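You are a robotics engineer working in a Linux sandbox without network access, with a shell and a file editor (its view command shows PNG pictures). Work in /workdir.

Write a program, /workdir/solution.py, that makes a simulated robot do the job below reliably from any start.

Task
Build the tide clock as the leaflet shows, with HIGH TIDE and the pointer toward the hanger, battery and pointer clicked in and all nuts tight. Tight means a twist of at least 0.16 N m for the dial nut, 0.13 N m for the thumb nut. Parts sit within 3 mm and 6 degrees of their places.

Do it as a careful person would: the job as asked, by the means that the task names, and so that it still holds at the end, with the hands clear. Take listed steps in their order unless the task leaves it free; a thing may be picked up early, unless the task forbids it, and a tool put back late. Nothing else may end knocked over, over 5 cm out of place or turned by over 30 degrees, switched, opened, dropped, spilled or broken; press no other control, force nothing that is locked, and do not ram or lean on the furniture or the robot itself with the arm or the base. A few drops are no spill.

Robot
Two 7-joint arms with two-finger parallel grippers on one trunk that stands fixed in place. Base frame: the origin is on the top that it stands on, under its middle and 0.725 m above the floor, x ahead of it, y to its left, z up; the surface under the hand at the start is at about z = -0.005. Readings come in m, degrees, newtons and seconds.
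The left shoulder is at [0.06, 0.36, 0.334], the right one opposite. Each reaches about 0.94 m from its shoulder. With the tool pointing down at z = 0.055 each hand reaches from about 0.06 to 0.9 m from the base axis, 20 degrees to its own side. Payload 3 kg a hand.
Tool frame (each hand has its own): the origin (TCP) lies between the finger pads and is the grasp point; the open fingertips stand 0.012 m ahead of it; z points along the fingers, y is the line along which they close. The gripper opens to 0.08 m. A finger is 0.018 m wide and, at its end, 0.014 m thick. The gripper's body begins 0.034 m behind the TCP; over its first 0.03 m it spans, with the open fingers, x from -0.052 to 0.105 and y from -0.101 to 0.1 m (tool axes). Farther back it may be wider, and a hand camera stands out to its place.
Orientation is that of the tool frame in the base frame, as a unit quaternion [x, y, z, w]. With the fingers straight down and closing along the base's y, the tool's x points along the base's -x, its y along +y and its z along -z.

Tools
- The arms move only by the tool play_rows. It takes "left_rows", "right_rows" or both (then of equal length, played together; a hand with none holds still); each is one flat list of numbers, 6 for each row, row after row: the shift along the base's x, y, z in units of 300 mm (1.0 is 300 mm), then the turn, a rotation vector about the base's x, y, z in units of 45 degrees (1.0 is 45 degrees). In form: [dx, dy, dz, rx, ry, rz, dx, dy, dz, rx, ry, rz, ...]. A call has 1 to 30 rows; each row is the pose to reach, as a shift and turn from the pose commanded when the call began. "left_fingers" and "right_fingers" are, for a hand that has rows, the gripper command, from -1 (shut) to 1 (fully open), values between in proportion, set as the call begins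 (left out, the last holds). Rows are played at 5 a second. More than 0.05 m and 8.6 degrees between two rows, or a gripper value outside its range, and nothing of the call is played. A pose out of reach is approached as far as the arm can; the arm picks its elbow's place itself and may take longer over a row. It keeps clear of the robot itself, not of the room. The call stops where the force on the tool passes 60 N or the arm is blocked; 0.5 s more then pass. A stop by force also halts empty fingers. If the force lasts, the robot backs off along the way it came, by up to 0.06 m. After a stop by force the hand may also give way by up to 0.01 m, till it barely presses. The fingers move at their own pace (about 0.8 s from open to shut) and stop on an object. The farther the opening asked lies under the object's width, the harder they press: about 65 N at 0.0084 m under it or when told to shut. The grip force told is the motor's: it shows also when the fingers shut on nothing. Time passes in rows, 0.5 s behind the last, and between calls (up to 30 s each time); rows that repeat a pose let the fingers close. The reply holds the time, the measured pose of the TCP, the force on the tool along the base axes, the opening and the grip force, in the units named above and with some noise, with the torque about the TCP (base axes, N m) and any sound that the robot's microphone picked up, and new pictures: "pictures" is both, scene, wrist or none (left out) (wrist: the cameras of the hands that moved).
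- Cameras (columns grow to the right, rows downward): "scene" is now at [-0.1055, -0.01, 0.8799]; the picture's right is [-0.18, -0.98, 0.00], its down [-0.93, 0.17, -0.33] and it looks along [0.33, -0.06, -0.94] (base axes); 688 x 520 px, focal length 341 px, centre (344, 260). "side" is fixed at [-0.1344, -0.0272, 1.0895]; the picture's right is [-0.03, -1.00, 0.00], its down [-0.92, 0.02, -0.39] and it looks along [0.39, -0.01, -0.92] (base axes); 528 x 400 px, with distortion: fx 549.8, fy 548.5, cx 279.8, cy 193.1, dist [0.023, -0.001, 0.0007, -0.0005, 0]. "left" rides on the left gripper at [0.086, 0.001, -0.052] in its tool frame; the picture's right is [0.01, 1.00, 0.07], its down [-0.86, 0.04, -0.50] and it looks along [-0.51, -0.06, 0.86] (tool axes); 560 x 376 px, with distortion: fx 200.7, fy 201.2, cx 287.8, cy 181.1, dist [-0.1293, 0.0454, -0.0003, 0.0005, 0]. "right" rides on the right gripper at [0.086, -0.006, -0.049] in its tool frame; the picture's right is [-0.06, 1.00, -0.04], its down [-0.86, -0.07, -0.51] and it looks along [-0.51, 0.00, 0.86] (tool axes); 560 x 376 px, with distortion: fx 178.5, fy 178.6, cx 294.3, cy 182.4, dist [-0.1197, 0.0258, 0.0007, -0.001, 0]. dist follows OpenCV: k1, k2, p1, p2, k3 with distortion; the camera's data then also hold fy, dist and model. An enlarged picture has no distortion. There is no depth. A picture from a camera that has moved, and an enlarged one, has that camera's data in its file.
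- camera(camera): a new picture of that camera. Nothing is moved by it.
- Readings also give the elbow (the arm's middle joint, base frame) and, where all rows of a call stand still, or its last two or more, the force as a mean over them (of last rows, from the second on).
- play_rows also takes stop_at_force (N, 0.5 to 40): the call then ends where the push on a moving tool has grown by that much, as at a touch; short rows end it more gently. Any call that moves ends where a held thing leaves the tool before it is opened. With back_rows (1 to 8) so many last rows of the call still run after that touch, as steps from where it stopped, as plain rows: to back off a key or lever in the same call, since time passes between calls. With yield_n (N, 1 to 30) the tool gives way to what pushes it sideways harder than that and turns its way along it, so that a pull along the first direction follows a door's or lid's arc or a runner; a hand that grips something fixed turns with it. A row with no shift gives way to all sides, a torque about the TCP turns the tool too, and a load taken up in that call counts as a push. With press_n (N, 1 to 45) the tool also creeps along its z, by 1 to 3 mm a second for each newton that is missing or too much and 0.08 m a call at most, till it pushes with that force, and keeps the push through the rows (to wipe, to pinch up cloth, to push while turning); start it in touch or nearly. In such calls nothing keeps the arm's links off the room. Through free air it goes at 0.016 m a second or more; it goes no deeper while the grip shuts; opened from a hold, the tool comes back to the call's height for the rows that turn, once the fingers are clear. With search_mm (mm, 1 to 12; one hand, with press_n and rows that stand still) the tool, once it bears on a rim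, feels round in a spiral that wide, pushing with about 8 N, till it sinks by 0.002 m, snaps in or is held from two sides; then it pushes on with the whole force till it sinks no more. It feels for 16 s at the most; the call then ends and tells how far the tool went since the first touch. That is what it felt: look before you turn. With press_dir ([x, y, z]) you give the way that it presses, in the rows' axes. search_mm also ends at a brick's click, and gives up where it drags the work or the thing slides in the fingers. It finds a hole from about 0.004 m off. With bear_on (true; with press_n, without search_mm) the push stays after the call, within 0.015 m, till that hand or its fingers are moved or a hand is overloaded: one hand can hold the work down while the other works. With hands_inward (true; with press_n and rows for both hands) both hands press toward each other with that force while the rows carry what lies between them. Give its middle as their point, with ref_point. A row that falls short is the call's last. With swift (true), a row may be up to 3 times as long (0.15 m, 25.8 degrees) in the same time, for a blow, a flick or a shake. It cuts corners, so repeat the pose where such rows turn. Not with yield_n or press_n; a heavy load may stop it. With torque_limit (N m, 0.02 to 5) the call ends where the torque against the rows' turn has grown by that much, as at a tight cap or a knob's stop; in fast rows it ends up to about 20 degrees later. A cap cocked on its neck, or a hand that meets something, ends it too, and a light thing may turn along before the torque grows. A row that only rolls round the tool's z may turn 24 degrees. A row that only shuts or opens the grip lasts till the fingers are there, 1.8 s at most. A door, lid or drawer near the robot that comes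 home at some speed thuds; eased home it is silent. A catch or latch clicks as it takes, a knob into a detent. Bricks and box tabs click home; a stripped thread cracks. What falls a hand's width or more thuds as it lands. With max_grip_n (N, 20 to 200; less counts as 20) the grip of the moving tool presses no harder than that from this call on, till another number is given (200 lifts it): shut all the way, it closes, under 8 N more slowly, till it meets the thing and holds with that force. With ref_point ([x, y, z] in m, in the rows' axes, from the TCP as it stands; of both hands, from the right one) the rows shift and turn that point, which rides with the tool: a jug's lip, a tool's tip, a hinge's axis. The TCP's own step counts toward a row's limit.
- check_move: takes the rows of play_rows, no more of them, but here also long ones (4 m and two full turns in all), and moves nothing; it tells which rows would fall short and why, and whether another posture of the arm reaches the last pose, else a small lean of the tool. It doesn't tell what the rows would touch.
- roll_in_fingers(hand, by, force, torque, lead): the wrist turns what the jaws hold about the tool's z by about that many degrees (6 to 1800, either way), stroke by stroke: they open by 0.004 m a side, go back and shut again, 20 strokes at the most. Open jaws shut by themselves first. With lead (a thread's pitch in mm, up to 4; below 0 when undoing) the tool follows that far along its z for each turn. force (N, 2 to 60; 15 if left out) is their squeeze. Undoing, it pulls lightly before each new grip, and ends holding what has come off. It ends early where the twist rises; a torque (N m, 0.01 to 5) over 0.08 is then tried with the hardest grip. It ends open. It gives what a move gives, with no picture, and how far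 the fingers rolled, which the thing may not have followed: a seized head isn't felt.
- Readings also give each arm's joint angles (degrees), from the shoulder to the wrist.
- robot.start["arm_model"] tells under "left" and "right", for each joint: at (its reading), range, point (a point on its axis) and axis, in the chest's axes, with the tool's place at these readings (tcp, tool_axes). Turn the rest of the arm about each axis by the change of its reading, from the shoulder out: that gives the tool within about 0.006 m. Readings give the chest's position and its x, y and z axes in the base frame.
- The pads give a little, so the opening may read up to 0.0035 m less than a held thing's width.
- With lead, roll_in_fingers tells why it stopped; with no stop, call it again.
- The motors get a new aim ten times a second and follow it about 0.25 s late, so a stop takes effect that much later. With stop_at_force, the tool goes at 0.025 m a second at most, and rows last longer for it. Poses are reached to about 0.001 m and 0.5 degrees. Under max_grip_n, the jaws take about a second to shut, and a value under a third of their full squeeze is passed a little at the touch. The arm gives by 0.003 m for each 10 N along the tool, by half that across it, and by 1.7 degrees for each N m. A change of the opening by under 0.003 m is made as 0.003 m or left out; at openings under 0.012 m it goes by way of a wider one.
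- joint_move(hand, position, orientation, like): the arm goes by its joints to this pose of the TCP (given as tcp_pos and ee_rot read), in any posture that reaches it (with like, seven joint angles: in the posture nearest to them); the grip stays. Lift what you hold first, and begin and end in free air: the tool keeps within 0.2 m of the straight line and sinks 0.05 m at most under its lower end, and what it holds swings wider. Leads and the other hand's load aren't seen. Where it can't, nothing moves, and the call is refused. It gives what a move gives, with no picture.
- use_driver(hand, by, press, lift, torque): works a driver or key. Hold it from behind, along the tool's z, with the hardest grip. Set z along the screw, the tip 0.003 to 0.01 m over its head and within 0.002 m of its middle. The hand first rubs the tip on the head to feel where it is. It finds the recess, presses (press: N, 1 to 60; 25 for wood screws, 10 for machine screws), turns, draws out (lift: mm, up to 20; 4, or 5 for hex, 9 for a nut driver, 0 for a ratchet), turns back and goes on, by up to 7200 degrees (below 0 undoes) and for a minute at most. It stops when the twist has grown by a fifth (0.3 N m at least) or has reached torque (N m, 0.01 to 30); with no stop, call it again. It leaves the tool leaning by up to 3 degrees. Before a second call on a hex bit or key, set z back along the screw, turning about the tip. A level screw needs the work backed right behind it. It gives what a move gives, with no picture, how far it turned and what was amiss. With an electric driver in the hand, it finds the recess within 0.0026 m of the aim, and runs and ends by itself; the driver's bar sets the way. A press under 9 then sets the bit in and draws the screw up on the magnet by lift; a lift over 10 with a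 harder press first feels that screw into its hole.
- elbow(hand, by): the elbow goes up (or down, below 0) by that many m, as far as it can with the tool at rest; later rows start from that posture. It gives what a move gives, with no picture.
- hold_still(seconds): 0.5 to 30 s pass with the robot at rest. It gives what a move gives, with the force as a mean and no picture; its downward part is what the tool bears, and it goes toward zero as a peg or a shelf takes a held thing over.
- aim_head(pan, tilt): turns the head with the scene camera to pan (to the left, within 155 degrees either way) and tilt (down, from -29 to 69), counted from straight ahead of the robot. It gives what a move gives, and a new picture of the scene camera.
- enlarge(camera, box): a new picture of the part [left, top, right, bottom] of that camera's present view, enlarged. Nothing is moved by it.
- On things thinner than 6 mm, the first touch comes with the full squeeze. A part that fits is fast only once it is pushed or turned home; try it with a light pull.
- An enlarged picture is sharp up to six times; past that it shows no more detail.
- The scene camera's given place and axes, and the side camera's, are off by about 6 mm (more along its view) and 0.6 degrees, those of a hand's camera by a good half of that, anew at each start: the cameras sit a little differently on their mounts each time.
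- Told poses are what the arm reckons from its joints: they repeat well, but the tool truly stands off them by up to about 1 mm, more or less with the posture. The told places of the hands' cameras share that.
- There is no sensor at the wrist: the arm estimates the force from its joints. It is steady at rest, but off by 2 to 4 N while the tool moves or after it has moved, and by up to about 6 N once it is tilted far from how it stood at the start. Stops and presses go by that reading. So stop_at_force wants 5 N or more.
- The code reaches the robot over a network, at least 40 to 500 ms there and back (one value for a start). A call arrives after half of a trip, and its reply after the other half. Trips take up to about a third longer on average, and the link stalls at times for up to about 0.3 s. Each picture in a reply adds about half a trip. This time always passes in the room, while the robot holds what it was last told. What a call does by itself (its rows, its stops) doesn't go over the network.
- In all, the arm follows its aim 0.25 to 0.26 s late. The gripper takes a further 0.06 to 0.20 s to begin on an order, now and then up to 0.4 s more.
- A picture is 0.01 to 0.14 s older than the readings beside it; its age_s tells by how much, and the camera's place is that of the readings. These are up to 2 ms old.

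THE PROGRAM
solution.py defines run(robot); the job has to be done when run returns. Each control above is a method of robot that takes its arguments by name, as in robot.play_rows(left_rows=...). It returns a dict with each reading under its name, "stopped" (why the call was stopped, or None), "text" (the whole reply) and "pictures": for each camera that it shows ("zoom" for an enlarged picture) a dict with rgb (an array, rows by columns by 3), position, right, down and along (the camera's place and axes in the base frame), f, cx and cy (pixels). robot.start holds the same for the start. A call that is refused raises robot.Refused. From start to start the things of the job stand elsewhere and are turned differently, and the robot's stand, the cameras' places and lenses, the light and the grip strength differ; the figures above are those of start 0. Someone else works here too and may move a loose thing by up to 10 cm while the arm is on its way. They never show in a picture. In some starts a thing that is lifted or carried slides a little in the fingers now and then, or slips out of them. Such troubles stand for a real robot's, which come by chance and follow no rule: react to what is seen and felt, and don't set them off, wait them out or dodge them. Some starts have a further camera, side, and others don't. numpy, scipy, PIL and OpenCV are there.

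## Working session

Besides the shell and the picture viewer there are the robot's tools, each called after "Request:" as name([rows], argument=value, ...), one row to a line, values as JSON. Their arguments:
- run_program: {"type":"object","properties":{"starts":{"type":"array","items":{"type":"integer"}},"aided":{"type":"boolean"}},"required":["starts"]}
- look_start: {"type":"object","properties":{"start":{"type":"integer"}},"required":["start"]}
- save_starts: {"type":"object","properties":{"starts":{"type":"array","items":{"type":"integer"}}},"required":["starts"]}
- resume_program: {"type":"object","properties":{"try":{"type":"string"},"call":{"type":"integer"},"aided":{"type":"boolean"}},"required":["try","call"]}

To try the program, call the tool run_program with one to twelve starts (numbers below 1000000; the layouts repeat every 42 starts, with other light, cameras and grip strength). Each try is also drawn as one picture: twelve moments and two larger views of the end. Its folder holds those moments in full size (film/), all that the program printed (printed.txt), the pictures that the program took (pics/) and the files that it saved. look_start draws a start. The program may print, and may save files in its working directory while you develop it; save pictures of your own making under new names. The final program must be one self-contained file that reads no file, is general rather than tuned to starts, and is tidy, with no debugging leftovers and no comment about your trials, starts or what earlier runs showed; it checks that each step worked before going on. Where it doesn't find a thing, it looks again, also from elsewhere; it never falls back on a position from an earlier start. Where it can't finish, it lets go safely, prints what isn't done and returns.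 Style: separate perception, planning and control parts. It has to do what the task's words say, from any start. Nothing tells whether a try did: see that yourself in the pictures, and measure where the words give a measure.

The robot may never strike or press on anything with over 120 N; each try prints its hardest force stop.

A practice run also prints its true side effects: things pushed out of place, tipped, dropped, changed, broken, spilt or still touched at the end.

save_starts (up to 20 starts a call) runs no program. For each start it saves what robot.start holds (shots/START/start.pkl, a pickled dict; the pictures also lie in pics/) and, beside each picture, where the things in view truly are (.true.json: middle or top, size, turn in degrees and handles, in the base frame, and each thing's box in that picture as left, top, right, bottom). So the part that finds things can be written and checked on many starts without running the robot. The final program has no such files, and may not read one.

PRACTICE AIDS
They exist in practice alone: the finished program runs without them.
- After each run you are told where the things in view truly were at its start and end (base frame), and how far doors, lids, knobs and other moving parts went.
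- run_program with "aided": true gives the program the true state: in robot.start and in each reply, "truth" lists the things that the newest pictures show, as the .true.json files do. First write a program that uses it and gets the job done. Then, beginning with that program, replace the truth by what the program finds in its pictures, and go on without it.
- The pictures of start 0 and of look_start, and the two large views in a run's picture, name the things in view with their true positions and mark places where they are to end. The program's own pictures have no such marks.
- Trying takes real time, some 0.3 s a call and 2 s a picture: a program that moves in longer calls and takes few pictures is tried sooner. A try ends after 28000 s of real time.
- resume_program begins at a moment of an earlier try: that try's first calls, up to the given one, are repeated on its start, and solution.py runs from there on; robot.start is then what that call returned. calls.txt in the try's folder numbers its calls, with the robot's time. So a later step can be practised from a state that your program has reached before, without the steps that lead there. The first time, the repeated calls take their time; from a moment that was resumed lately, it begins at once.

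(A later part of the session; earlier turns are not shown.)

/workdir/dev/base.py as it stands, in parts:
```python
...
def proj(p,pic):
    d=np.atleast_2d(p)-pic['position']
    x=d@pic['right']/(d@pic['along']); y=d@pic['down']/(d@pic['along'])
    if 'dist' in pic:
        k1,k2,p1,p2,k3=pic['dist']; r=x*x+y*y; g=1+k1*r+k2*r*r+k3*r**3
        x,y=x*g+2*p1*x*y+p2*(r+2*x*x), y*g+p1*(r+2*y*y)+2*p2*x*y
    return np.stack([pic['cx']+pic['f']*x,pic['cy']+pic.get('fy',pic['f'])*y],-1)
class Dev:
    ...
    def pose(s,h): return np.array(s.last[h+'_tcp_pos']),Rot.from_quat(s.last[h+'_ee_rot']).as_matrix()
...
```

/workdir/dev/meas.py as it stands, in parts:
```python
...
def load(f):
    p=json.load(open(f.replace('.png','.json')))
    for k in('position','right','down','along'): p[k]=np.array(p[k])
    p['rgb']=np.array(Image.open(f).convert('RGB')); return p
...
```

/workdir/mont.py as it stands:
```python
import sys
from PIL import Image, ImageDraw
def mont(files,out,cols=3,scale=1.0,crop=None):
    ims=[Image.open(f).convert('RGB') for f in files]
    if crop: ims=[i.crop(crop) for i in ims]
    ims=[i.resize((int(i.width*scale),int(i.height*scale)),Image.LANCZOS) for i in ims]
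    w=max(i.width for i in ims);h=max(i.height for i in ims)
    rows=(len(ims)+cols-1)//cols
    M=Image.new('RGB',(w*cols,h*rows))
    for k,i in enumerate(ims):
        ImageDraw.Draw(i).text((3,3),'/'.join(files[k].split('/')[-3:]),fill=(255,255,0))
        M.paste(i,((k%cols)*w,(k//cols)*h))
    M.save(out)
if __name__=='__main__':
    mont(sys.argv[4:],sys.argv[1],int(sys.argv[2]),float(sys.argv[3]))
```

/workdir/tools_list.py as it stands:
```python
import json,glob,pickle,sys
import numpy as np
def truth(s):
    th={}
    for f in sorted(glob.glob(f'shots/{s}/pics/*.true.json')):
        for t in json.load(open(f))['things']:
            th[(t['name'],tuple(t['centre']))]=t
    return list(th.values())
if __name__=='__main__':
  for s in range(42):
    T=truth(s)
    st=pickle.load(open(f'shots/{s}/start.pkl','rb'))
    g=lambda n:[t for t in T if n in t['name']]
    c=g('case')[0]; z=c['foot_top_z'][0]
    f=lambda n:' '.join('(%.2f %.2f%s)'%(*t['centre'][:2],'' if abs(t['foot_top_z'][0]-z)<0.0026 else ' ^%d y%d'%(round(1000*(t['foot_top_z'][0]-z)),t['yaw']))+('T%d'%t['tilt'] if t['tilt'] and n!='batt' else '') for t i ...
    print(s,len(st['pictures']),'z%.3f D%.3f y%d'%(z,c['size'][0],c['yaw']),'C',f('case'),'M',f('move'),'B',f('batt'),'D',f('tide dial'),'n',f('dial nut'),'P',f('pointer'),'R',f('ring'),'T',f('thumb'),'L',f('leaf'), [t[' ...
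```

Request:
run_program(starts=[2], aided=true)

```text
start 2: the program ran to its end; ended at 60 s after 30 calls; force stops 0; side effects: tc cell is still touched; picture: runs/010_start2/film.png
truly, at the start (base frame, m): wooden clock case middle [0.404, -0.071, 0.024], turned -134.0 degrees; clock movement middle [0.309, 0.097, 0.016], turned -59.0 degrees; tide dial middle [0.352, 0.239, -0.002], turned -94.0 degrees; porthole ring middle [0.431, -0.289, 0.001], turned 33.0 degrees; clock battery middle [0.165, 0.15, -0.001], turned -54.0 degrees; dial nut middle [0.309, -0.362, -0.004], turned -18.0 degrees; clock pointer middle [0.255, -0.187, -0.002], turned -139.0 degrees; thumb nut middle [0.249, 0.019, -0.002], turned -95.0 degrees; thumb nut middle [0.208, -0.102, -0.002], turned -155.0 degrees; leaflet middle [0.643, 0.037, 0.13], turned -82.0 degrees
truly, at the end (base frame, m): wooden clock case middle [0.403, -0.069, 0.024], turned -134.0 degrees; clock movement middle [0.391, -0.058, 0.024], turned -135.0 degrees; tide dial middle [0.352, 0.239, -0.002], turned -94.0 degrees; porthole ring middle [0.431, -0.289, 0.001], turned 33.0 degrees; clock battery middle [0.165, 0.15, 0.099], turned -55.0 degrees; dial nut middle [0.309, -0.362, -0.004], turned -18.0 degrees; clock pointer middle [0.255, -0.187, -0.002], turned -139.0 degrees; thumb nut middle [0.249, 0.019, -0.002], turned -95.0 degrees; thumb nut middle [0.208, -0.102, -0.002], turned -155.0 degrees
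```

```bash
cd /workdir; R=$(ls -d runs/* | tail -1); cat $R/log.txt; cd $R/pics;  Z=($(ls *zoom.png *scene.png| grep -v ^000)); echo ${Z[@]}; python3 /workdir/mont.py /tmp/m1.png 3 0.8 ${Z[@]}
```

```text
 t2.9 right [0.4008, -0.4497, 0.2998] F [0.0, -0.5, -0.9] T [0.14, -0.19, 0.21] w 0.08 0.1 
 t5.0 left [0.308, 0.0967, 0.1204] F [0.7, 2.3, -0.3] T [-0.17, 0.23, -0.01] w 0.0244 0.0 
 t6.6 left [0.3088, 0.0975, 0.0301] F [0.5, 0.0, 0.0] T [0.06, 0.08, -0.12] w 0.0244 0.0 
grip t8.6 left [0.3087, 0.0974, 0.0302] F [-0.3, -0.2, -0.1] T [0.07, 0.0, -0.09] w 0.006 59.7 
 t9.9 left [0.3091, 0.098, 0.1296] F [0.9, -0.6, -0.5] T [-0.03, 0.34, -0.05] w 0.006 59.7 
 t12.4 left [0.3889, -0.0562, 0.1298] F [0.5, -0.9, 0.2] T [0.15, 0.16, -0.06] w 0.006 59.5 
   TRUE wooden clock case [0.404, -0.071, 0.024] -134.0 0 [-0.008, 0.057]
   TRUE clock movement [0.389, -0.057, 0.115] -134.0 0 [0.092, 0.139]
 t14.1 left [0.3886, -0.0567, 0.0473] F [0.5, -2.1, 1.1] T [0.27, 0.31, 0.05] w 0.006 59.6 
touch t15.8 left [0.3894, -0.0567, 0.0408] F [0.7, -0.6, 0.6] T [0.19, 0.17, 0.1] w 0.006 60.1 stopped in row 6 (left hand): FORCE
   TRUE wooden clock case [0.404, -0.071, 0.024] -134.0 0 [-0.008, 0.057]
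   TRUE clock movement [0.39, -0.057, 0.026] -134.0 0 [0.003, 0.05]
search t33.2 left [0.3908, -0.0589, 0.0405] F [1.6, -1.7, 7.8] T [0.13, -0.1, 0.11] w 0.006 60.0 the left tool went since the first touch: [0.0011, -0.0019, -0.0002]
   TRUE wooden clock case [0.403, -0.069, 0.024] -134.0 0 [-0.008, 0.057]
   TRUE clock movement [0.391, -0.059, 0.026] -133.0 1 [0.002, 0.05]
grip t35.9 left [0.3907, -0.0587, 0.0405] F [0.5, 0.2, 0.5] T [0.11, 0.16, 0.03] w 0.0199 0.1 
 t37.0 left [0.3873, -0.0561, 0.0957] F [0.7, -0.4, 0.0] T [0.14, 0.16, -0.05] w 0.0199 0.0 
   TRUE wooden clock case [0.403, -0.069, 0.024] -134.0 0 [-0.008, 0.057]
   TRUE clock movement [0.391, -0.058, 0.024] -135.0 6 [-0.002, 0.051]
 t42.7 left [0.3014, 0.0968, 0.1009] F [0.6, 0.1, 0.3] T [0.03, 0.15, -0.03] w 0.0199 0.1 left hand out of reach, approached as far as the arm can: row 22 (row 22: joint 7 at its end (1 is at the shoulder); short by 0.003 m and 3.0 degrees)
left hand would fall short: row 1 (row 1: joint 7 at its end (1 is at the shoulder); short by 0.116 m and 1.0 degrees; another posture of the arm reaches the last pose)
 t46.1 left [0.4013, 0.3968, 0.3007] F [1.2, 0.7, 1.0] T [-0.08, 0.16, -0.09] w 0.0199 0.0 
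 t50.2 right [0.3009, 0.0498, 0.1495] F [0.3, -0.9, -0.3] T [0.12, -0.06, 0.08] w 0.0352 0.0 
 t53.2 right [0.3005, 0.0494, 0.1496] F [0.5, -2.7, 0.3] T [0.12, 0.0, 0.1] w 0.0352 0.0 
 t54.8 right [0.1751, 0.1343, 0.0792] F [1.6, -0.5, -0.6] T [-0.01, -0.05, 0.16] w 0.0352 0.2 
 t56.2 right [0.1755, 0.1343, 0.0081] F [0.6, -1.5, -0.6] T [0.09, -0.08, 0.2] w 0.0352 0.0 
grip t58.3 right [0.1756, 0.1341, 0.0081] F [0.6, -1.2, -0.6] T [0.05, -0.08, 0.2] w 0.012 59.7 
 t59.6 right [0.1759, 0.1345, 0.1079] F [0.4, -0.9, -0.4] T [-0.02, -0.1, 0.0] w 0.012 59.6 
   TRUE clock battery [0.165, 0.15, 0.099] -55.0 11 [0.091, 0.107]
006_zoom.png 014_zoom.png 022_zoom.png 030_scene.png 031_scene.png 033_zoom.png
```

View /tmp/m1.png

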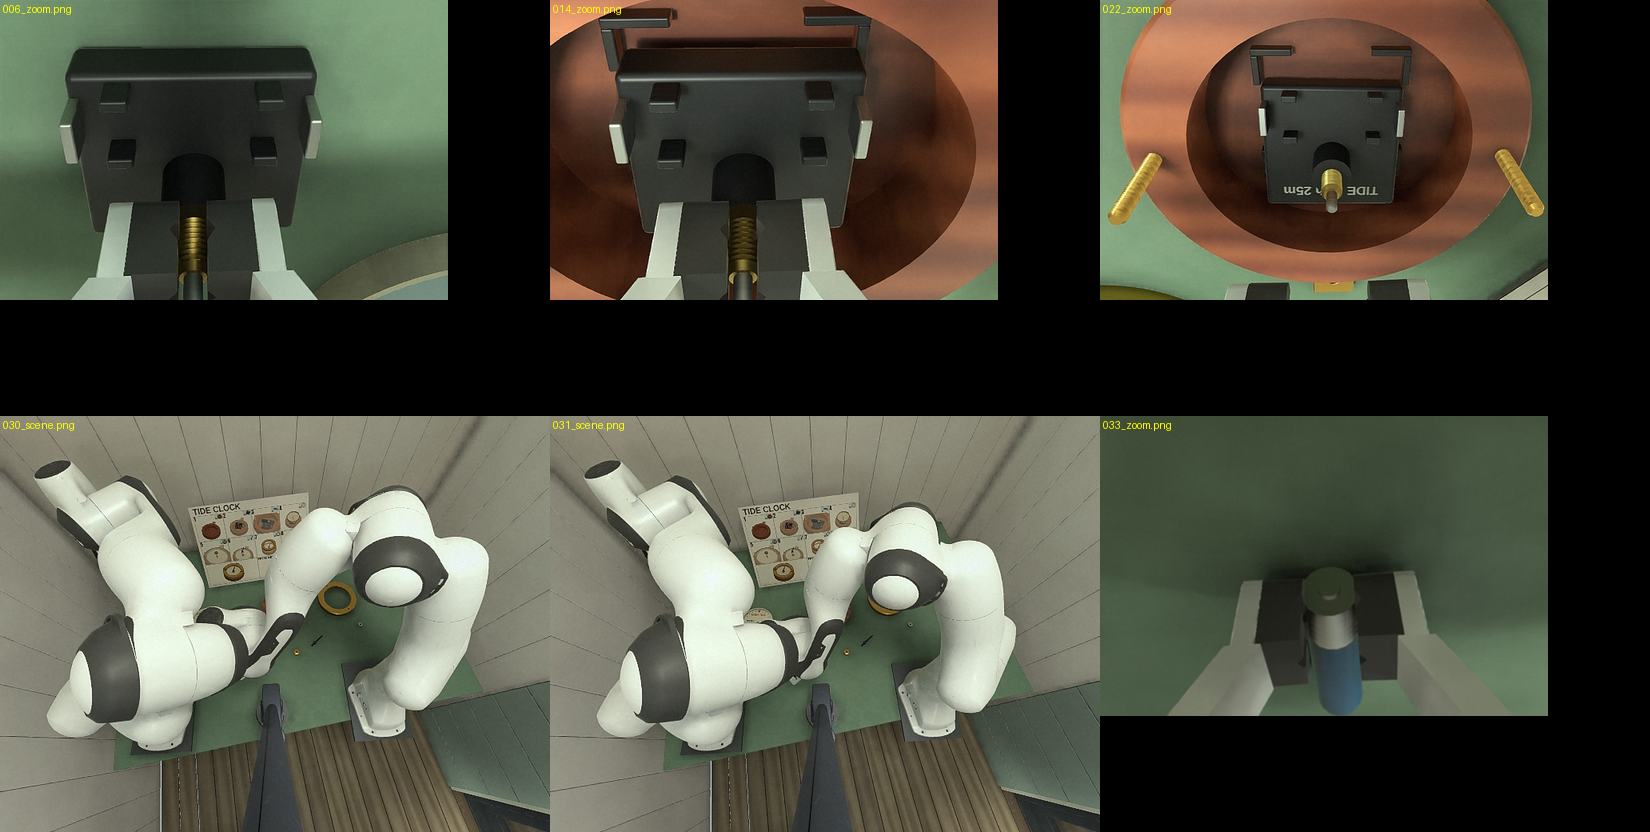

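```bash
cd /workdir; python3 - <<'E'
from tools_list import truth
import numpy as np
from scipy.optimize import linprog
names=['wooden clock case','clock movement','tide dial','porthole ring','clock battery','dial nut','clock pointer','thumb nut']
A=[]
for s in range(42):
    T={t['name']:t for t in truth(s)}
    A.append([T[n]['size'][k] if n in T else np.nan for n in names for k in range(3)])
A=np.array(A)*1e3
sc=A[:,1]/202
for it in range(20):
    d=np.nansum(A*sc[:,None],0)/np.nansum((A*0+1)*sc[:,None]**2,0)
    sc=np.nansum(A*d,1)/np.nansum((A*0+1)*d*d,1)
for i,n in enumerate(names): print(n,d[3*i:3*i+3].round(2))
print(np.sort(sc).round(3),sc[6],sc[2])
np.save('dev/scales.npy',sc)
E
cd runs/006_start6/pics; python3 - <<'E'
from PIL import Image
M=Image.new('RGB',(1680,1128))
M.paste(Image.open('004_zoom.png').crop((130,0,430,376)).resize((900,1128),Image.BICUBIC),(0,0))
M.paste(Image.open('012_zoom.png').crop((100,30,490,312)).resize((780,564),Image.BICUBIC),(900,0))
M.paste(Image.open('050_zoom.png').crop((100,10,490,292)).resize((780,564),Image.BICUBIC),(900,564))
M.save('/tmp/m1.png')
E
```

```text
wooden clock case [160.   202.    65.99]
clock movement [58.04 58.04 48.01]
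tide dial [126.45 126.45  12.03]
porthole ring [158.95 158.95  19.02]
clock battery [50.4 14.  14. ]
dial nut [16.68 16.68  8.73]
clock pointer [13.03 70.02 13.03]
thumb nut [19.36 19.36 13.03]
[0.925 0.926 0.933 0.936 0.939 0.945 0.945 0.956 0.956 0.956 0.962 0.97
 0.975 0.983 0.983 0.987 0.992 0.992 0.995 0.999 1.001 1.001 1.001 1.013
 1.019 1.019 1.024 1.027 1.03  1.043 1.045 1.047 1.05  1.055 1.055 1.057
 1.058 1.062 1.069 1.073 1.075 1.08 ] 0.9992648931720852 0.9749221501102102
```

View /tmp/m1.png

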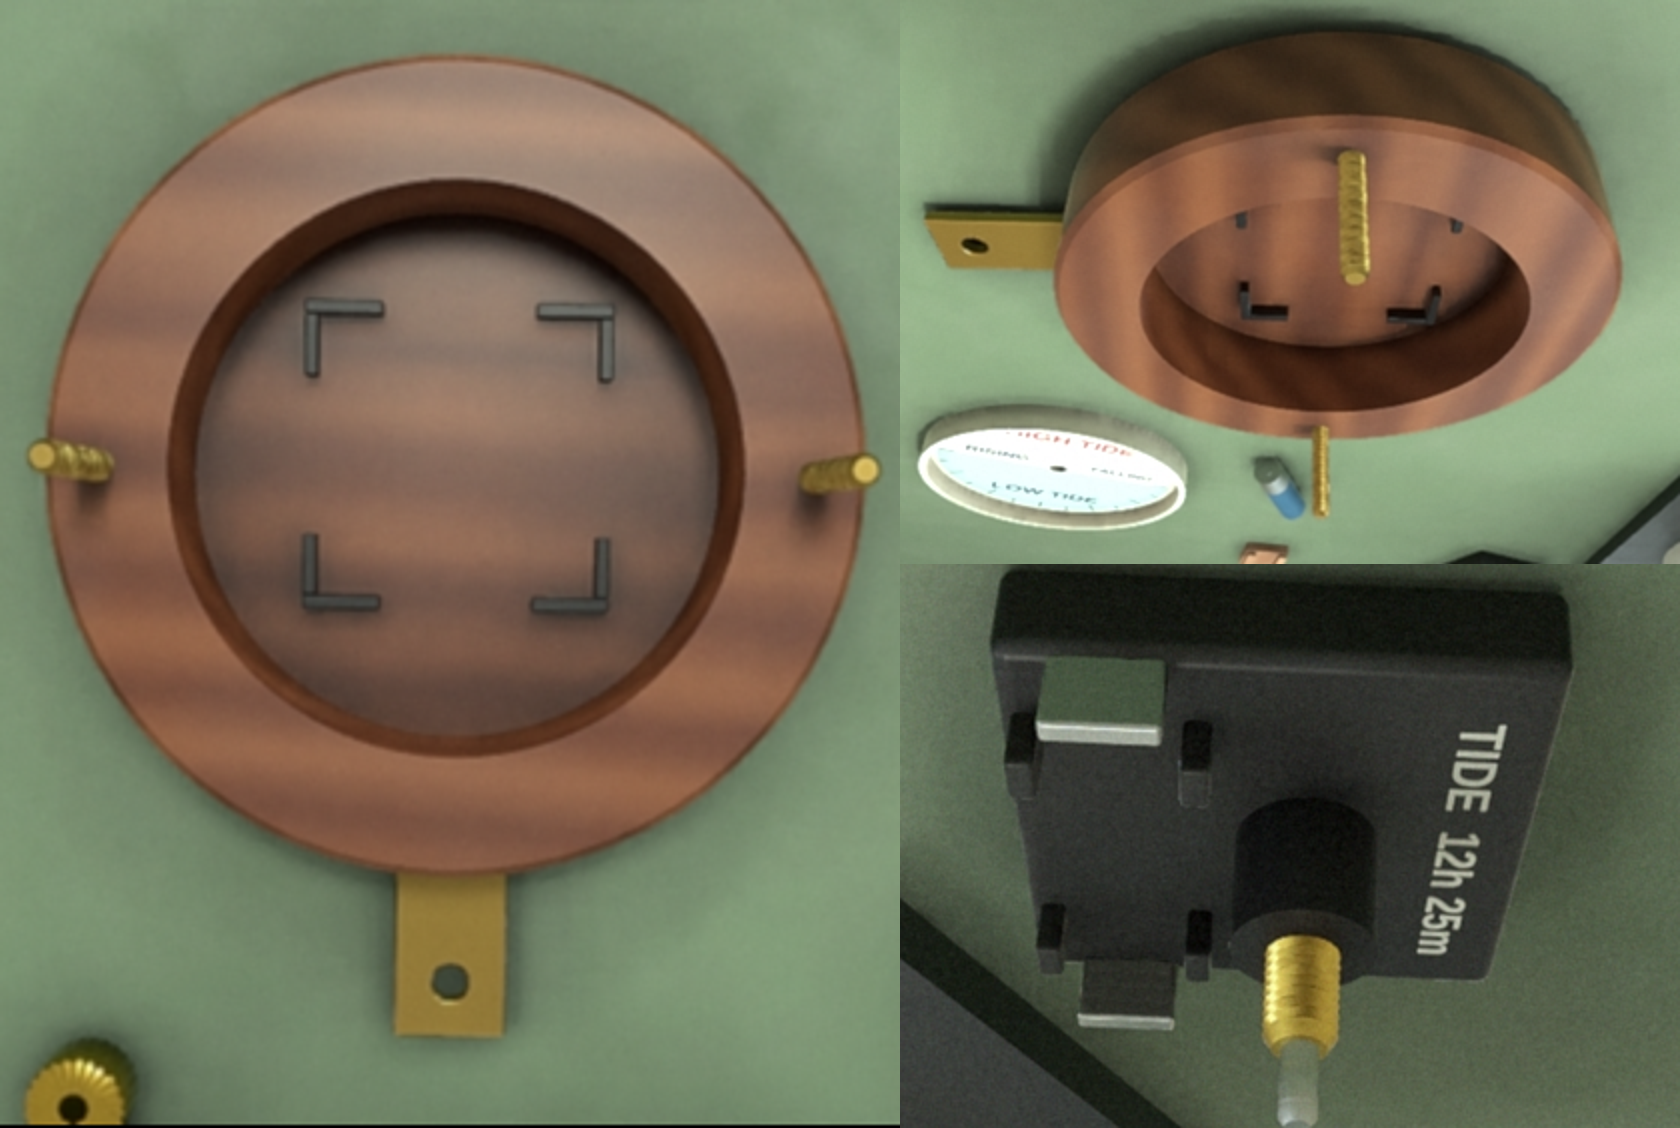

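```bash
cd /workdir; mkdir -p src; cat > src/a_head.py <<'E'
"""Builds the tide clock: movement, battery, dial, dial nut, pointer, ring and two thumb nuts.

The file has five parts: geometry, part models, perception, planning, and control with the job.
Lengths are in metres, except in the part models, which are drawn in millimetres at nominal size.
"""
import itertools
import math
from dataclasses import dataclass, field

import cv2
import numpy as np
from scipy.spatial.transform import Rotation

MM = 0.001
HANDS = ("left", "right")
UP = np.array([0.0, 0.0, 1.0])


# ======================================================================================
# Geometry
# ======================================================================================

def vec(*values):
    return np.array(values, float)


def unit(v):
    return v / np.maximum(np.linalg.norm(v, axis=-1, keepdims=True), 1e-12)


def wrap(angle, period=360.0):
    return (angle + period / 2) % period - period / 2


def turn(rotvec):
    """Rotation matrix of a rotation vector in degrees."""
    return cv2.Rodrigues(np.radians(np.asarray(rotvec, float)))[0]


def turn_between(start, end):
    """Rotation vector in degrees, in base axes, that takes one orientation to another."""
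    return Rotation.from_matrix(end @ start.T).as_rotvec(degrees=True)


def heading(angle):
    return vec(math.cos(math.radians(angle)), math.sin(math.radians(angle)), 0)


def bearing(v):
    return math.degrees(math.atan2(v[1], v[0]))


def flat_distance(a, b):
    return math.hypot(a[0] - b[0], a[1] - b[1])


def pointing_down(yaw, pitch=0.0):
    """Tool orientation with its x axis at a heading, then pitched about the closing line."""
    return turn((0, 0, yaw)) @ np.diag([1.0, -1.0, -1.0]) @ turn((0, pitch, 0))


@dataclass
class Pose:
    p: np.ndarray
    R: np.ndarray = field(default_factory=lambda: np.eye(3))

    @staticmethod
    def upright(p, yaw=0.0):
        return Pose(np.array(p, float), turn((0, 0, yaw)))

    @property
    def yaw(self):
        return bearing(self.R[:, 0])

    @property
    def tilt(self):
        return math.degrees(math.acos(np.clip(self.R[2, 2], -1, 1)))

    def __matmul__(self, other):
        return Pose(self.p + self.R @ other.p, self.R @ other.R)

    def inverse(self):
        return Pose(-self.R.T @ self.p, self.R.T)

    def apply(self, points):
        return np.asarray(points, float) @ self.R.T + self.p

    def local(self, points):
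        return (np.asarray(points, float) - self.p) @ self.R

    def shifted(self, offset):
        return Pose(self.p + offset, self.R)

    def raised(self, height):
        return self.shifted(UP * height)

    def at_height(self, z):
        return self.raised(z - self.p[2])

    def nudged(self, step):
        """Shifted by step[:3] and turned about its own origin by step[3:6], in base axes."""
        return Pose(self.p + step[:3], turn(step[3:6]) @ self.R)

    def toward(self, other, share):
        return self.nudged(share * np.r_[other.p - self.p, turn_between(self.R, other.R)])


E
cat > src/b_shape.py <<'E'
# ======================================================================================
# Part models
# ======================================================================================

class Shape:
    """What can be seen of a thing: samples of its edges and round outlines, and the solids hiding them."""

    def __init__(self):
        self.points = np.zeros((0, 3))
        self.tangents = np.zeros((0, 3))
        self.offsets = np.zeros(0)
        self.tags = np.zeros(0, str)
        self.tubes = []
        self.boxes = []

    def _add(self, points, tangents, offset, tag):
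        self.points = np.vstack([self.points, points])
        self.tangents = np.vstack([self.tangents, np.broadcast_to(tangents, points.shape)])
        self.offsets = np.r_[self.offsets, np.broadcast_to(offset, len(points))]
        self.tags = np.r_[self.tags, np.broadcast_to(tag, len(points))]
        return self

    def circle(self, radius, z, count, at=(0, 0), tag=""):
        a = (np.arange(count) + 0.5) * 2 * np.pi / count
        points = np.c_[at[0] + radius * np.cos(a), at[1] + radius * np.sin(a), np.full(count, z)]
        return self._add(points, np.c_[-np.sin(a), np.cos(a), np.zeros(count)], 0.0, tag)

    def line(self, a, b, count, offset=0.0, tag=""):
        a, b = vec(*a), vec(*b)
        return self._add(a + np.outer((np.arange(count) + 0.5) / count, b - a), unit(b - a), offset, tag)

    def rod(self, a, b, radius, count, tag=""):
        """Both flanks of a cylinder, which lie wherever the line of sight grazes it."""
        return self.line(a, b, count, radius, tag).line(a, b, count, -radius, tag)

    def tube(self, inner, outer, low, high, at=(0, 0)):
        self.tubes.append((at[0], at[1], inner, outer, low, high))
        return self

    def box(self, corner, opposite):
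        self.boxes.append((np.minimum(corner, opposite), np.maximum(corner, opposite)))
        return self

    def join(self, other, at=(0, 0, 0)):
        x, y, z = at
        self.tubes += [(a + x, b + y, r0, r1, z0 + z, z1 + z) for a, b, r0, r1, z0, z1 in other.tubes]
        self.boxes += [(low + vec(*at), high + vec(*at)) for low, high in other.boxes]
        return self._add(other.points + at, other.tangents, other.offsets, other.tags)

    def outline(self, eye):
        return self.points + unit(np.cross(self.tangents, eye - self.points)) * self.offsets[:, None]

    def contains(self, points):
        inside = np.zeros(points.shape[:-1], bool)
        x, y, z = points[..., 0], points[..., 1], points[..., 2]
        for a, b, inner, outer, low, high in self.tubes:
            square = (x - a) ** 2 + (y - b) ** 2
            inside |= (square >= inner ** 2) & (square < outer ** 2) & (z > low) & (z < high)
        for low, high in self.boxes:
            inside |= (x > low[0]) & (x < high[0]) & (y > low[1]) & (y < high[1]) & (z > low[2]) & (z < high[2])
        return inside


@dataclass
class Body:
    """A shape at a place in the room; size is its scale against the nominal drawing."""
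    shape: Shape
    pose: Pose
    size: float = 1.0

    def to_room(self, points):
        return self.pose.apply(np.asarray(points, float) * (self.size * MM))

    def to_drawing(self, points):
        return self.pose.local(points) / (self.size * MM)

    def nudged(self, step):
        return Body(self.shape, self.pose.nudged(step), self.size + step[6])


E
cat > src/d_fit.py <<'E'
# ======================================================================================
# Perception: fitting a model's edges to pictures
# ======================================================================================

SIGHT_STEPS = np.geomspace(0.8 * MM, 90 * MM, 36)


class View:
    """An undistorted picture with its camera; error is the camera's offset from its told place."""

    def __init__(self, picture, error):
        self.rgb = np.ascontiguousarray(picture["rgb"])
        axes = np.c_[picture["right"], picture["down"], picture["along"]]
        self.told = Pose(vec(*picture["position"]), Rotation.from_matrix(axes).as_matrix())
        self.focal = float(picture["f"])
        self.centre = vec(picture["cx"], picture["cy"]) - 0.5
        self.smooth = cv2.GaussianBlur(self.rgb.astype(np.float32), (0, 0), 0.8)
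        self.correct(error)

    def correct(self, error):
        self.pose = self.told @ Pose(error[:3], turn(error[3:]))

    def project(self, points):
        local = self.pose.local(points)
        return local[..., :2] / np.maximum(local[..., 2:], 1e-3) * self.focal + self.centre

    def pixels_per_metre(self, points):
        return self.focal / np.maximum(self.pose.local(points)[..., 2], 1e-3)

    def shows(self, pixels, border=2):
        rows, columns = self.rgb.shape[:2]
        return ((pixels[..., 0] >= border) & (pixels[..., 0] < columns - 1 - border)
                & (pixels[..., 1] >= border) & (pixels[..., 1] < rows - 1 - border))

    def sample(self, pixels):
        grid = pixels.reshape(len(pixels), -1, 2).astype(np.float32)
        colours = cv2.remap(self.smooth, grid, None, cv2.INTER_LINEAR, borderMode=cv2.BORDER_REPLICATE)
        return colours.reshape(pixels.shape[:-1] + (3,))

    def slide_to_height(self, point, z):
        """The point at height z that appears at the same pixel as the given one."""
        ray = point - self.pose.p
        return self.pose.p + ray * (z - self.pose.p[2]) / ray[2]

    def sees(self, points, bodies):
        """Which points lie in the picture and behind none of the bodies."""
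        way = points[:, None] + unit(self.pose.p - points)[:, None] * SIGHT_STEPS[:, None]
        free = self.shows(self.project(points))
        for body in bodies:
            free &= ~body.shape.contains(body.to_drawing(way)).any(axis=1)
        return free


def contrast(before, after):
    """Step between two colours against their brightness; a change of hue counts more than a shadow."""
    step = after - before
    grey = step.mean(axis=-1)
    tint = step - grey[..., None]
    return np.sqrt(grey ** 2 + 2.0 * (tint ** 2).sum(axis=-1)), (before + after).mean(axis=-1) / 2 + 30.0


class Trace:
    """The visible edge samples of a body in one view."""

    def __init__(self, body, view, screens):
        self.view = view
        drawn = body.shape.outline(body.to_drawing(view.pose.p))
        room = body.to_room(drawn)
        self.index = np.flatnonzero(view.sees(room, [body, *screens]))
        self.drawn, room = drawn[self.index], room[self.index]
        self.pixels = view.project(room)
        ahead = room + body.shape.tangents[self.index] @ body.pose.R.T * 1e-4
        self.along = unit(view.project(ahead) - self.pixels)
        self.across = self.along[:, ::-1] * (1, -1)
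        self.density = view.pixels_per_metre(room)

    def shift(self, body):
        """How far each sample moves across its edge, in pixels, with the body at another place."""
        return ((self.view.project(body.to_room(self.drawn)) - self.pixels) * self.across).sum(axis=1)

    def support(self, pixels, width):
        """Mean evidence of edges for each set of sample places in pixels (sets by samples by 2)."""
        def strength(direction):
            step, level = contrast(self.view.sample(pixels - direction * width),
                                   self.view.sample(pixels + direction * width))
            return step / level
        evidence = np.maximum(strength(self.across) - strength(self.along), 0)
        return (evidence / (evidence + 0.12) * self.view.shows(pixels)).mean(axis=1)

    def nearest_edges(self, reach):
        """Offset in pixels from each sample to its likeliest edge within reach, and the trust in it."""
        spread = np.maximum(reach * self.density, 1.0)[:, None]
        half = int(min(2.5 * spread.max(), 45)) + 3
        steps = np.arange(-half, half + 1)
        line = self.pixels[:, None] + self.across[:, None] * steps[:, None]
        profile = np.mean([self.view.sample(line + self.along[:, None] * k) for k in (-3, -1.5, 0, 1.5, 3)], axis=0)
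        slope, level = contrast(profile[:, :-2], profile[:, 2:])
        left, middle, right = slope[:, :-2], slope[:, 1:-1], slope[:, 2:]
        peak = (middle >= left) & (middle > right) & self.view.shows(line[:, 2:-2])
        place = steps[2:-2] + 0.5 * (right - left) / np.maximum(2 * middle - left - right, 1e-6) * peak
        strength = (middle / level[:, 1:-1]) ** 2
        clear = peak * strength / (strength + 0.07 ** 2)
        trust = clear * np.exp(-0.5 * (place / spread) ** 2)
        best = (np.arange(len(trust)), (trust * strength ** 0.15).argmax(axis=1))
        return place[best], trust[best]


@dataclass
class Fit:
    body: Body
    camera_error: np.ndarray
    tags: np.ndarray
    trust: np.ndarray

    def score(self, tag=None):
        """Share of the visible edge samples (of one tag) that the pictures bear out."""
        trust = self.trust if tag is None else self.trust[self.tags == tag]
        return float(trust.mean()) if len(trust) > 3 else 0.0


def search(body, view, span, turns=(0,), screens=(), cells=10):
    """The place within span in the level plane, and among some turns, where most edges are met."""
    ticks = np.linspace(-span, span, 2 * cells + 1)
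    shifts = np.array([(x, y, 0) for x in ticks for y in ticks])
    best, found = -1.0, body
    for angle in turns:
        turned = body.nudged(vec(0, 0, 0, 0, 0, angle, 0))
        trace = Trace(turned, view, screens)
        if len(trace.index) < 8:
            continue
        width = max(1.5, 0.8 * span / cells * trace.density.mean())
        support = trace.support(view.project(turned.to_room(trace.drawn) + shifts[:, None]), width)
        if support.max() > best:
            best, found = support.max(), turned.nudged(np.r_[shifts[support.argmax()], 0, 0, 0, 0])
    return found


def freedom(xy=0.01, z=0.0, tilt=0.0, yaw=0.0, size=0.0):
    """How far a fit may take a body from the guess (standard deviations)."""
    return vec(xy, xy, z, tilt, tilt, yaw, size)


def fit(body, views, free, screens=(), reach=(1.5, 0.8, 0.4, 0.25), camera=None):
    """Moves a body until its edges lie on those of the views.

    camera, as (error, freedom), lets the error shared by the views be solved along with it.
    """
    error, camera_free = camera or (np.zeros(6), np.zeros(6))
    sigma = np.r_[free, camera_free]
    active = np.flatnonzero(sigma)
    state = np.zeros(13)

    def placed(at):
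        if camera:
            for view in views:
                view.correct(error + at[7:])
        return body.nudged(at)

    for radius in np.repeat(reach, 2) * MM:
        now = placed(state)
        traces = [t for t in (Trace(now, view, screens) for view in views) if len(t.index)]
        if not traces:
            return Fit(now, error, np.zeros(0, str), np.zeros(0))
        offset, trust = map(np.concatenate, zip(*(t.nearest_edges(radius) for t in traces)))
        noise = np.concatenate([np.maximum(radius * t.density, 1.0) for t in traces])
        slopes = []
        for k in active:
            probe = placed(state + np.eye(13)[k] * sigma[k] * 0.01)
            slopes.append(np.concatenate([t.shift(probe) for t in traces]) / 0.01)
        slopes = np.array(slopes).T
        step = np.zeros(len(active))
        for _ in range(4):
            weight = trust / (noise ** 2 + 4 * (offset - slopes @ step) ** 2)
            step = np.linalg.solve(slopes.T @ (slopes * weight[:, None]) + np.eye(len(active)),
                                   slopes.T @ (weight * offset) - state[active] / sigma[active])
        state[active] += step * sigma[active]
    tags = np.concatenate([body.shape.tags[t.index] for t in traces])
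    return Fit(placed(state), error + state[7:], tags, trust)


E
cat > dev/lib.py <<'E'
import glob,json,sys,os
_src=''.join(open(f).read() for f in sorted(glob.glob('/workdir/src/*.py')))
open('/tmp/_all.py','w').write(_src)
exec(compile(_src,'/tmp/_all.py','exec'))
from PIL import Image
np.set_printoptions(precision=4,suppress=True,linewidth=160)
def loadpic(f):
    p=json.load(open(f.replace('.png','.json'))); p['rgb']=np.array(Image.open(f).convert('RGB')); return p
def LV(run,n,err=np.zeros(6)):
    return View(loadpic(glob.glob(f'/workdir/runs/{run:03d}_*/pics/{n:03d}_zoom.png')[0]),err)
def overlay(body,view,screens=(),k=2,reach=0.3,crop=True):
    im=cv2.resize(view.rgb,None,fx=k,fy=k,interpolation=cv2.INTER_CUBIC)
    P=[]
    for b in (body if isinstance(body,list) else [body]):
        t=Trace(b,view,screens)
        if not len(t.index): continue
        o,w=t.nearest_edges(reach*MM)
        for p,q in zip(t.pixels,w):
            c=((p+0.5)*k-0.5); P.append(c)
            cv2.circle(im,(int(c[0]*16),int(c[1]*16)),20,(0,255,0) if q>0.4 else (255,0,255),-1,cv2.LINE_AA,4)
    if crop and P:
        P=np.array(P);a=np.maximum(P.min(0)-30,0).astype(int);b=(P.max(0)+30).astype(int)
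        im=im[a[1]:b[1],a[0]:b[0]]
    return im
def sheet(ims,out='/tmp/m1.png',cols=3,cell=(560,420),labels=None):
    rows=(len(ims)+cols-1)//cols
    M=np.zeros((rows*cell[1],cols*cell[0],3),np.uint8)
    for i,im in enumerate(ims):
        f=min(cell[0]/im.shape[1],cell[1]/im.shape[0]); im=cv2.resize(im,(int(im.shape[1]*f),int(im.shape[0]*f)),interpolation=cv2.INTER_AREA if f<1 else cv2.INTER_CUBIC)
        if labels: cv2.putText(im,str(labels[i]),(3,14),0,0.5,(255,255,0),1,cv2.LINE_AA)
        y,x=(i//cols)*cell[1],(i%cols)*cell[0]; M[y:y+im.shape[0],x:x+im.shape[1]]=im
    Image.fromarray(M).save(out)
def refine_shape(make,params,sets,fixed=(),reach=(0.8,0.5,0.4,0.3,0.3),free=freedom(0.01,0.003,0,5),prior=1.0):
    """sets: list of [body, views, screens]; solves the drawing's dimensions together with the poses"""
    from scipy.optimize import least_squares
    names=[k for k in params if k not in fixed]; params=dict(params); p0=dict(params)
    act=np.flatnonzero(free)
    for r in reach:
        sh=make(**params); obs=[]
        for i,S in enumerate(sets):
            S[0]=Body(sh,S[0].pose,S[0].size)
            for v in S[1]:
                t=Trace(S[0],v,S[2] if len(S)>2 else ())
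                if not len(t.index): continue
                o,w=t.nearest_edges(r*MM); obs.append((i,t,o,w))
        def unpack(x):
            P=dict(params); P.update({k:params[k]+x[j] for j,k in enumerate(names)})
            sh=make(**P); B=[]
            for i,S in enumerate(sets):
                st=np.zeros(7); st[act]=x[len(names)+i*len(act):][:len(act)]*free[act]*0.1
                B.append(Body(sh,S[0].pose,S[0].size).nudged(st))
            return P,B
        def res(x):
            P,B=unpack(x); out=[np.array([(P[k]-p0[k])/prior for k in names]),x[len(names):]*0.1]
            for i,t,o,w in obs:
                b=B[i]; px=t.view.project(b.to_room(b.shape.outline(b.to_drawing(t.view.pose.p))[t.index]))
                out.append((((px-t.pixels)*t.across).sum(1)-o)*np.sqrt(w))
            return np.concatenate(out)
        sol=least_squares(res,np.zeros(len(names)+len(sets)*len(act)),loss='soft_l1',f_scale=0.5,max_nfev=8,diff_step=None)
        params,B=unpack(sol.x)
        for S,b in zip(sets,B): S[0]=b
    print({k:round(float(v),2) for k,v in params.items()},'trust %.2f'%np.concatenate([o[3] for o in obs]).mean(),'rms %.2f'%np.sqrt(np.mean(sol.fun**2)))
    return params
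E
cat > dev/t1.py <<'E'
from lib import *
def case(R=76,ri=54,h=33,ch=1.5,fl=6,sx=67.5,sr=2.8,st=66,hw=12,hl=124,ht=3,hy=110,hr=4,bi=30,bo=33,bt=11,be=17):
    s=Shape().tube(ri,R-ch,0,h).tube(ri,R,0,h-ch).tube(0,R,0,fl)
    s.circle(R,h-ch,72).circle(ri,h,72)
    s.circle(hr,ht,12,(0,hy)).line((-hw+1,hl,ht),(hw-1,hl,ht),6)
    for a in(-1,1):
        s.rod((a*sx,0,h+3),(a*sx,0,st-3),sr,12,'stud').tube(0,sr-0.3,h,st,(a*sx,0)).circle(sr-0.6,st,8,(a*sx,0))
        s.line((a*hw,R+2,ht),(a*hw,hl-1,ht),12)
        for b in(-1,1):
            for e in(bi,bo):
              for z in (fl,bt):
                s.line((a*be,b*e,z),(a*(bi-1),b*e,z),3,tag='br').line((a*e,b*be,z),(a*e,b*(bi-1),z),3,tag='br')
            s.box((a*(be-1),b*bi,fl),(a*bo,b*bo,bt)).box((a*bi,b*(be-1),fl),(a*bo,b*bo,bt))
    return s
import inspect
defaults=lambda f:{k:v.default for k,v in inspect.signature(f).parameters.items()}
if __name__=='__main__':
    V=[LV(6,n) for n in(4,7,10,12)]
    b=Body(case(),Pose.upright((0.340,0.1085,-0.008),-89),0.9993)
    F=fit(b,V,freedom(0.01,0.0003,0,3),reach=(4,3,2,1.5,1,0.6,0.4),camera=(np.zeros(6),vec(.003,.003,.004,.4,.4,.4)))
    print(F.body.pose.p,F.body.pose.yaw,F.camera_error,F.score())
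    P=defaults(case)
    for it in range(4):
        S=[[F.body,V]]
        P=refine_shape(case,P,S,fixed=('be','st'),free=freedom(0.01,0,0,3),reach=(0.8,0.5),prior=3)
        F=fit(S[0][0],V,freedom(0.01,0,0,3),reach=(1,0.6,0.4),camera=(F.camera_error,vec(.003,.003,.004,.4,.4,.4)))
        print(F.body.pose.p,F.body.pose.yaw,F.camera_error,F.score())
    for v in V:
        G=fit(F.body,[v],freedom(0.01,0.003,0,3));print(1e3*(G.body.pose.p-F.body.pose.p),G.body.pose.yaw,G.score())
    sheet([overlay(F.body,v) for v in V],cols=2,cell=(750,600))
E
cd dev; time python3 t1.py
```

```text
[ 0.3435  0.108  -0.0081] -89.06301264925342 [ 0.0009 -0.0005  0.0047  0.1409 -0.1059  0.0888] 0.4780551801282833
{'R': 76.41, 'ri': 53.3, 'h': 33.19, 'ch': 1.9, 'fl': 6.11, 'sx': 66.13, 'sr': 2.73, 'st': 66.0, 'hw': 11.66, 'hl': 122.87, 'ht': 2.02, 'hy': 110.18, 'hr': 3.92, 'bi': 30.29, 'bo': 32.2, 'bt': 10.8, 'be': 17.0} trust 0.66 rms 0.38
[ 0.3436  0.1085 -0.0081] -88.91446142336973 [-0.0001 -0.0007  0.0047  0.0986  0.1245  0.0338] 0.6808498489439245
{'R': 76.44, 'ri': 53.31, 'h': 33.14, 'ch': 1.93, 'fl': 5.73, 'sx': 66.02, 'sr': 2.75, 'st': 66.0, 'hw': 11.66, 'hl': 122.7, 'ht': 2.02, 'hy': 110.07, 'hr': 3.99, 'bi': 31.1, 'bo': 31.98, 'bt': 11.01, 'be': 17.0} trust 0.69 rms 0.35
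[ 0.3436  0.1085 -0.0081] -88.82289420914755 [-0.0005 -0.0007  0.0047  0.1049  0.221  -0.0452] 0.7029176362598824
{'R': 76.45, 'ri': 53.32, 'h': 33.1, 'ch': 1.92, 'fl': 5.47, 'sx': 66.0, 'sr': 2.75, 'st': 66.0, 'hw': 11.65, 'hl': 122.7, 'ht': 2.01, 'hy': 109.94, 'hr': 4.05, 'bi': 31.62, 'bo': 31.84, 'bt': 10.77, 'be': 17.0} trust 0.71 rms 0.35
[ 0.3435  0.1086 -0.0081] -88.79590995862955 [-0.0006 -0.0007  0.0047  0.1069  0.2498 -0.062 ] 0.7050158273533498
{'R': 76.45, 'ri': 53.32, 'h': 33.07, 'ch': 1.92, 'fl': 5.42, 'sx': 65.99, 'sr': 2.75, 'st': 66.0, 'hw': 11.65, 'hl': 122.67, 'ht': 1.98, 'hy': 109.87, 'hr': 4.09, 'bi': 31.74, 'bo': 31.75, 'bt': 10.57, 'be': 17.0} trust 0.70 rms 0.35
[ 0.3435  0.1086 -0.0081] -88.78741545991505 [-0.0006 -0.0007  0.0048  0.1087  0.2631 -0.0735] 0.7017106880327738
[ 0.0576 -0.0863 -0.0215] -88.80329476490844 0.7332478258893842
[-0.0963  0.0788  0.092 ] -88.82585419632262 0.7645721607091814
[ 0.0434  0.0176 -0.0786] -88.71741544310005 0.6275441825038922
[-0.0951  0.1555 -0.1184] -88.81207525040212 0.7030766813103208
real	0m3.074s
user	0m4.639s
sys	0m0.140s
```

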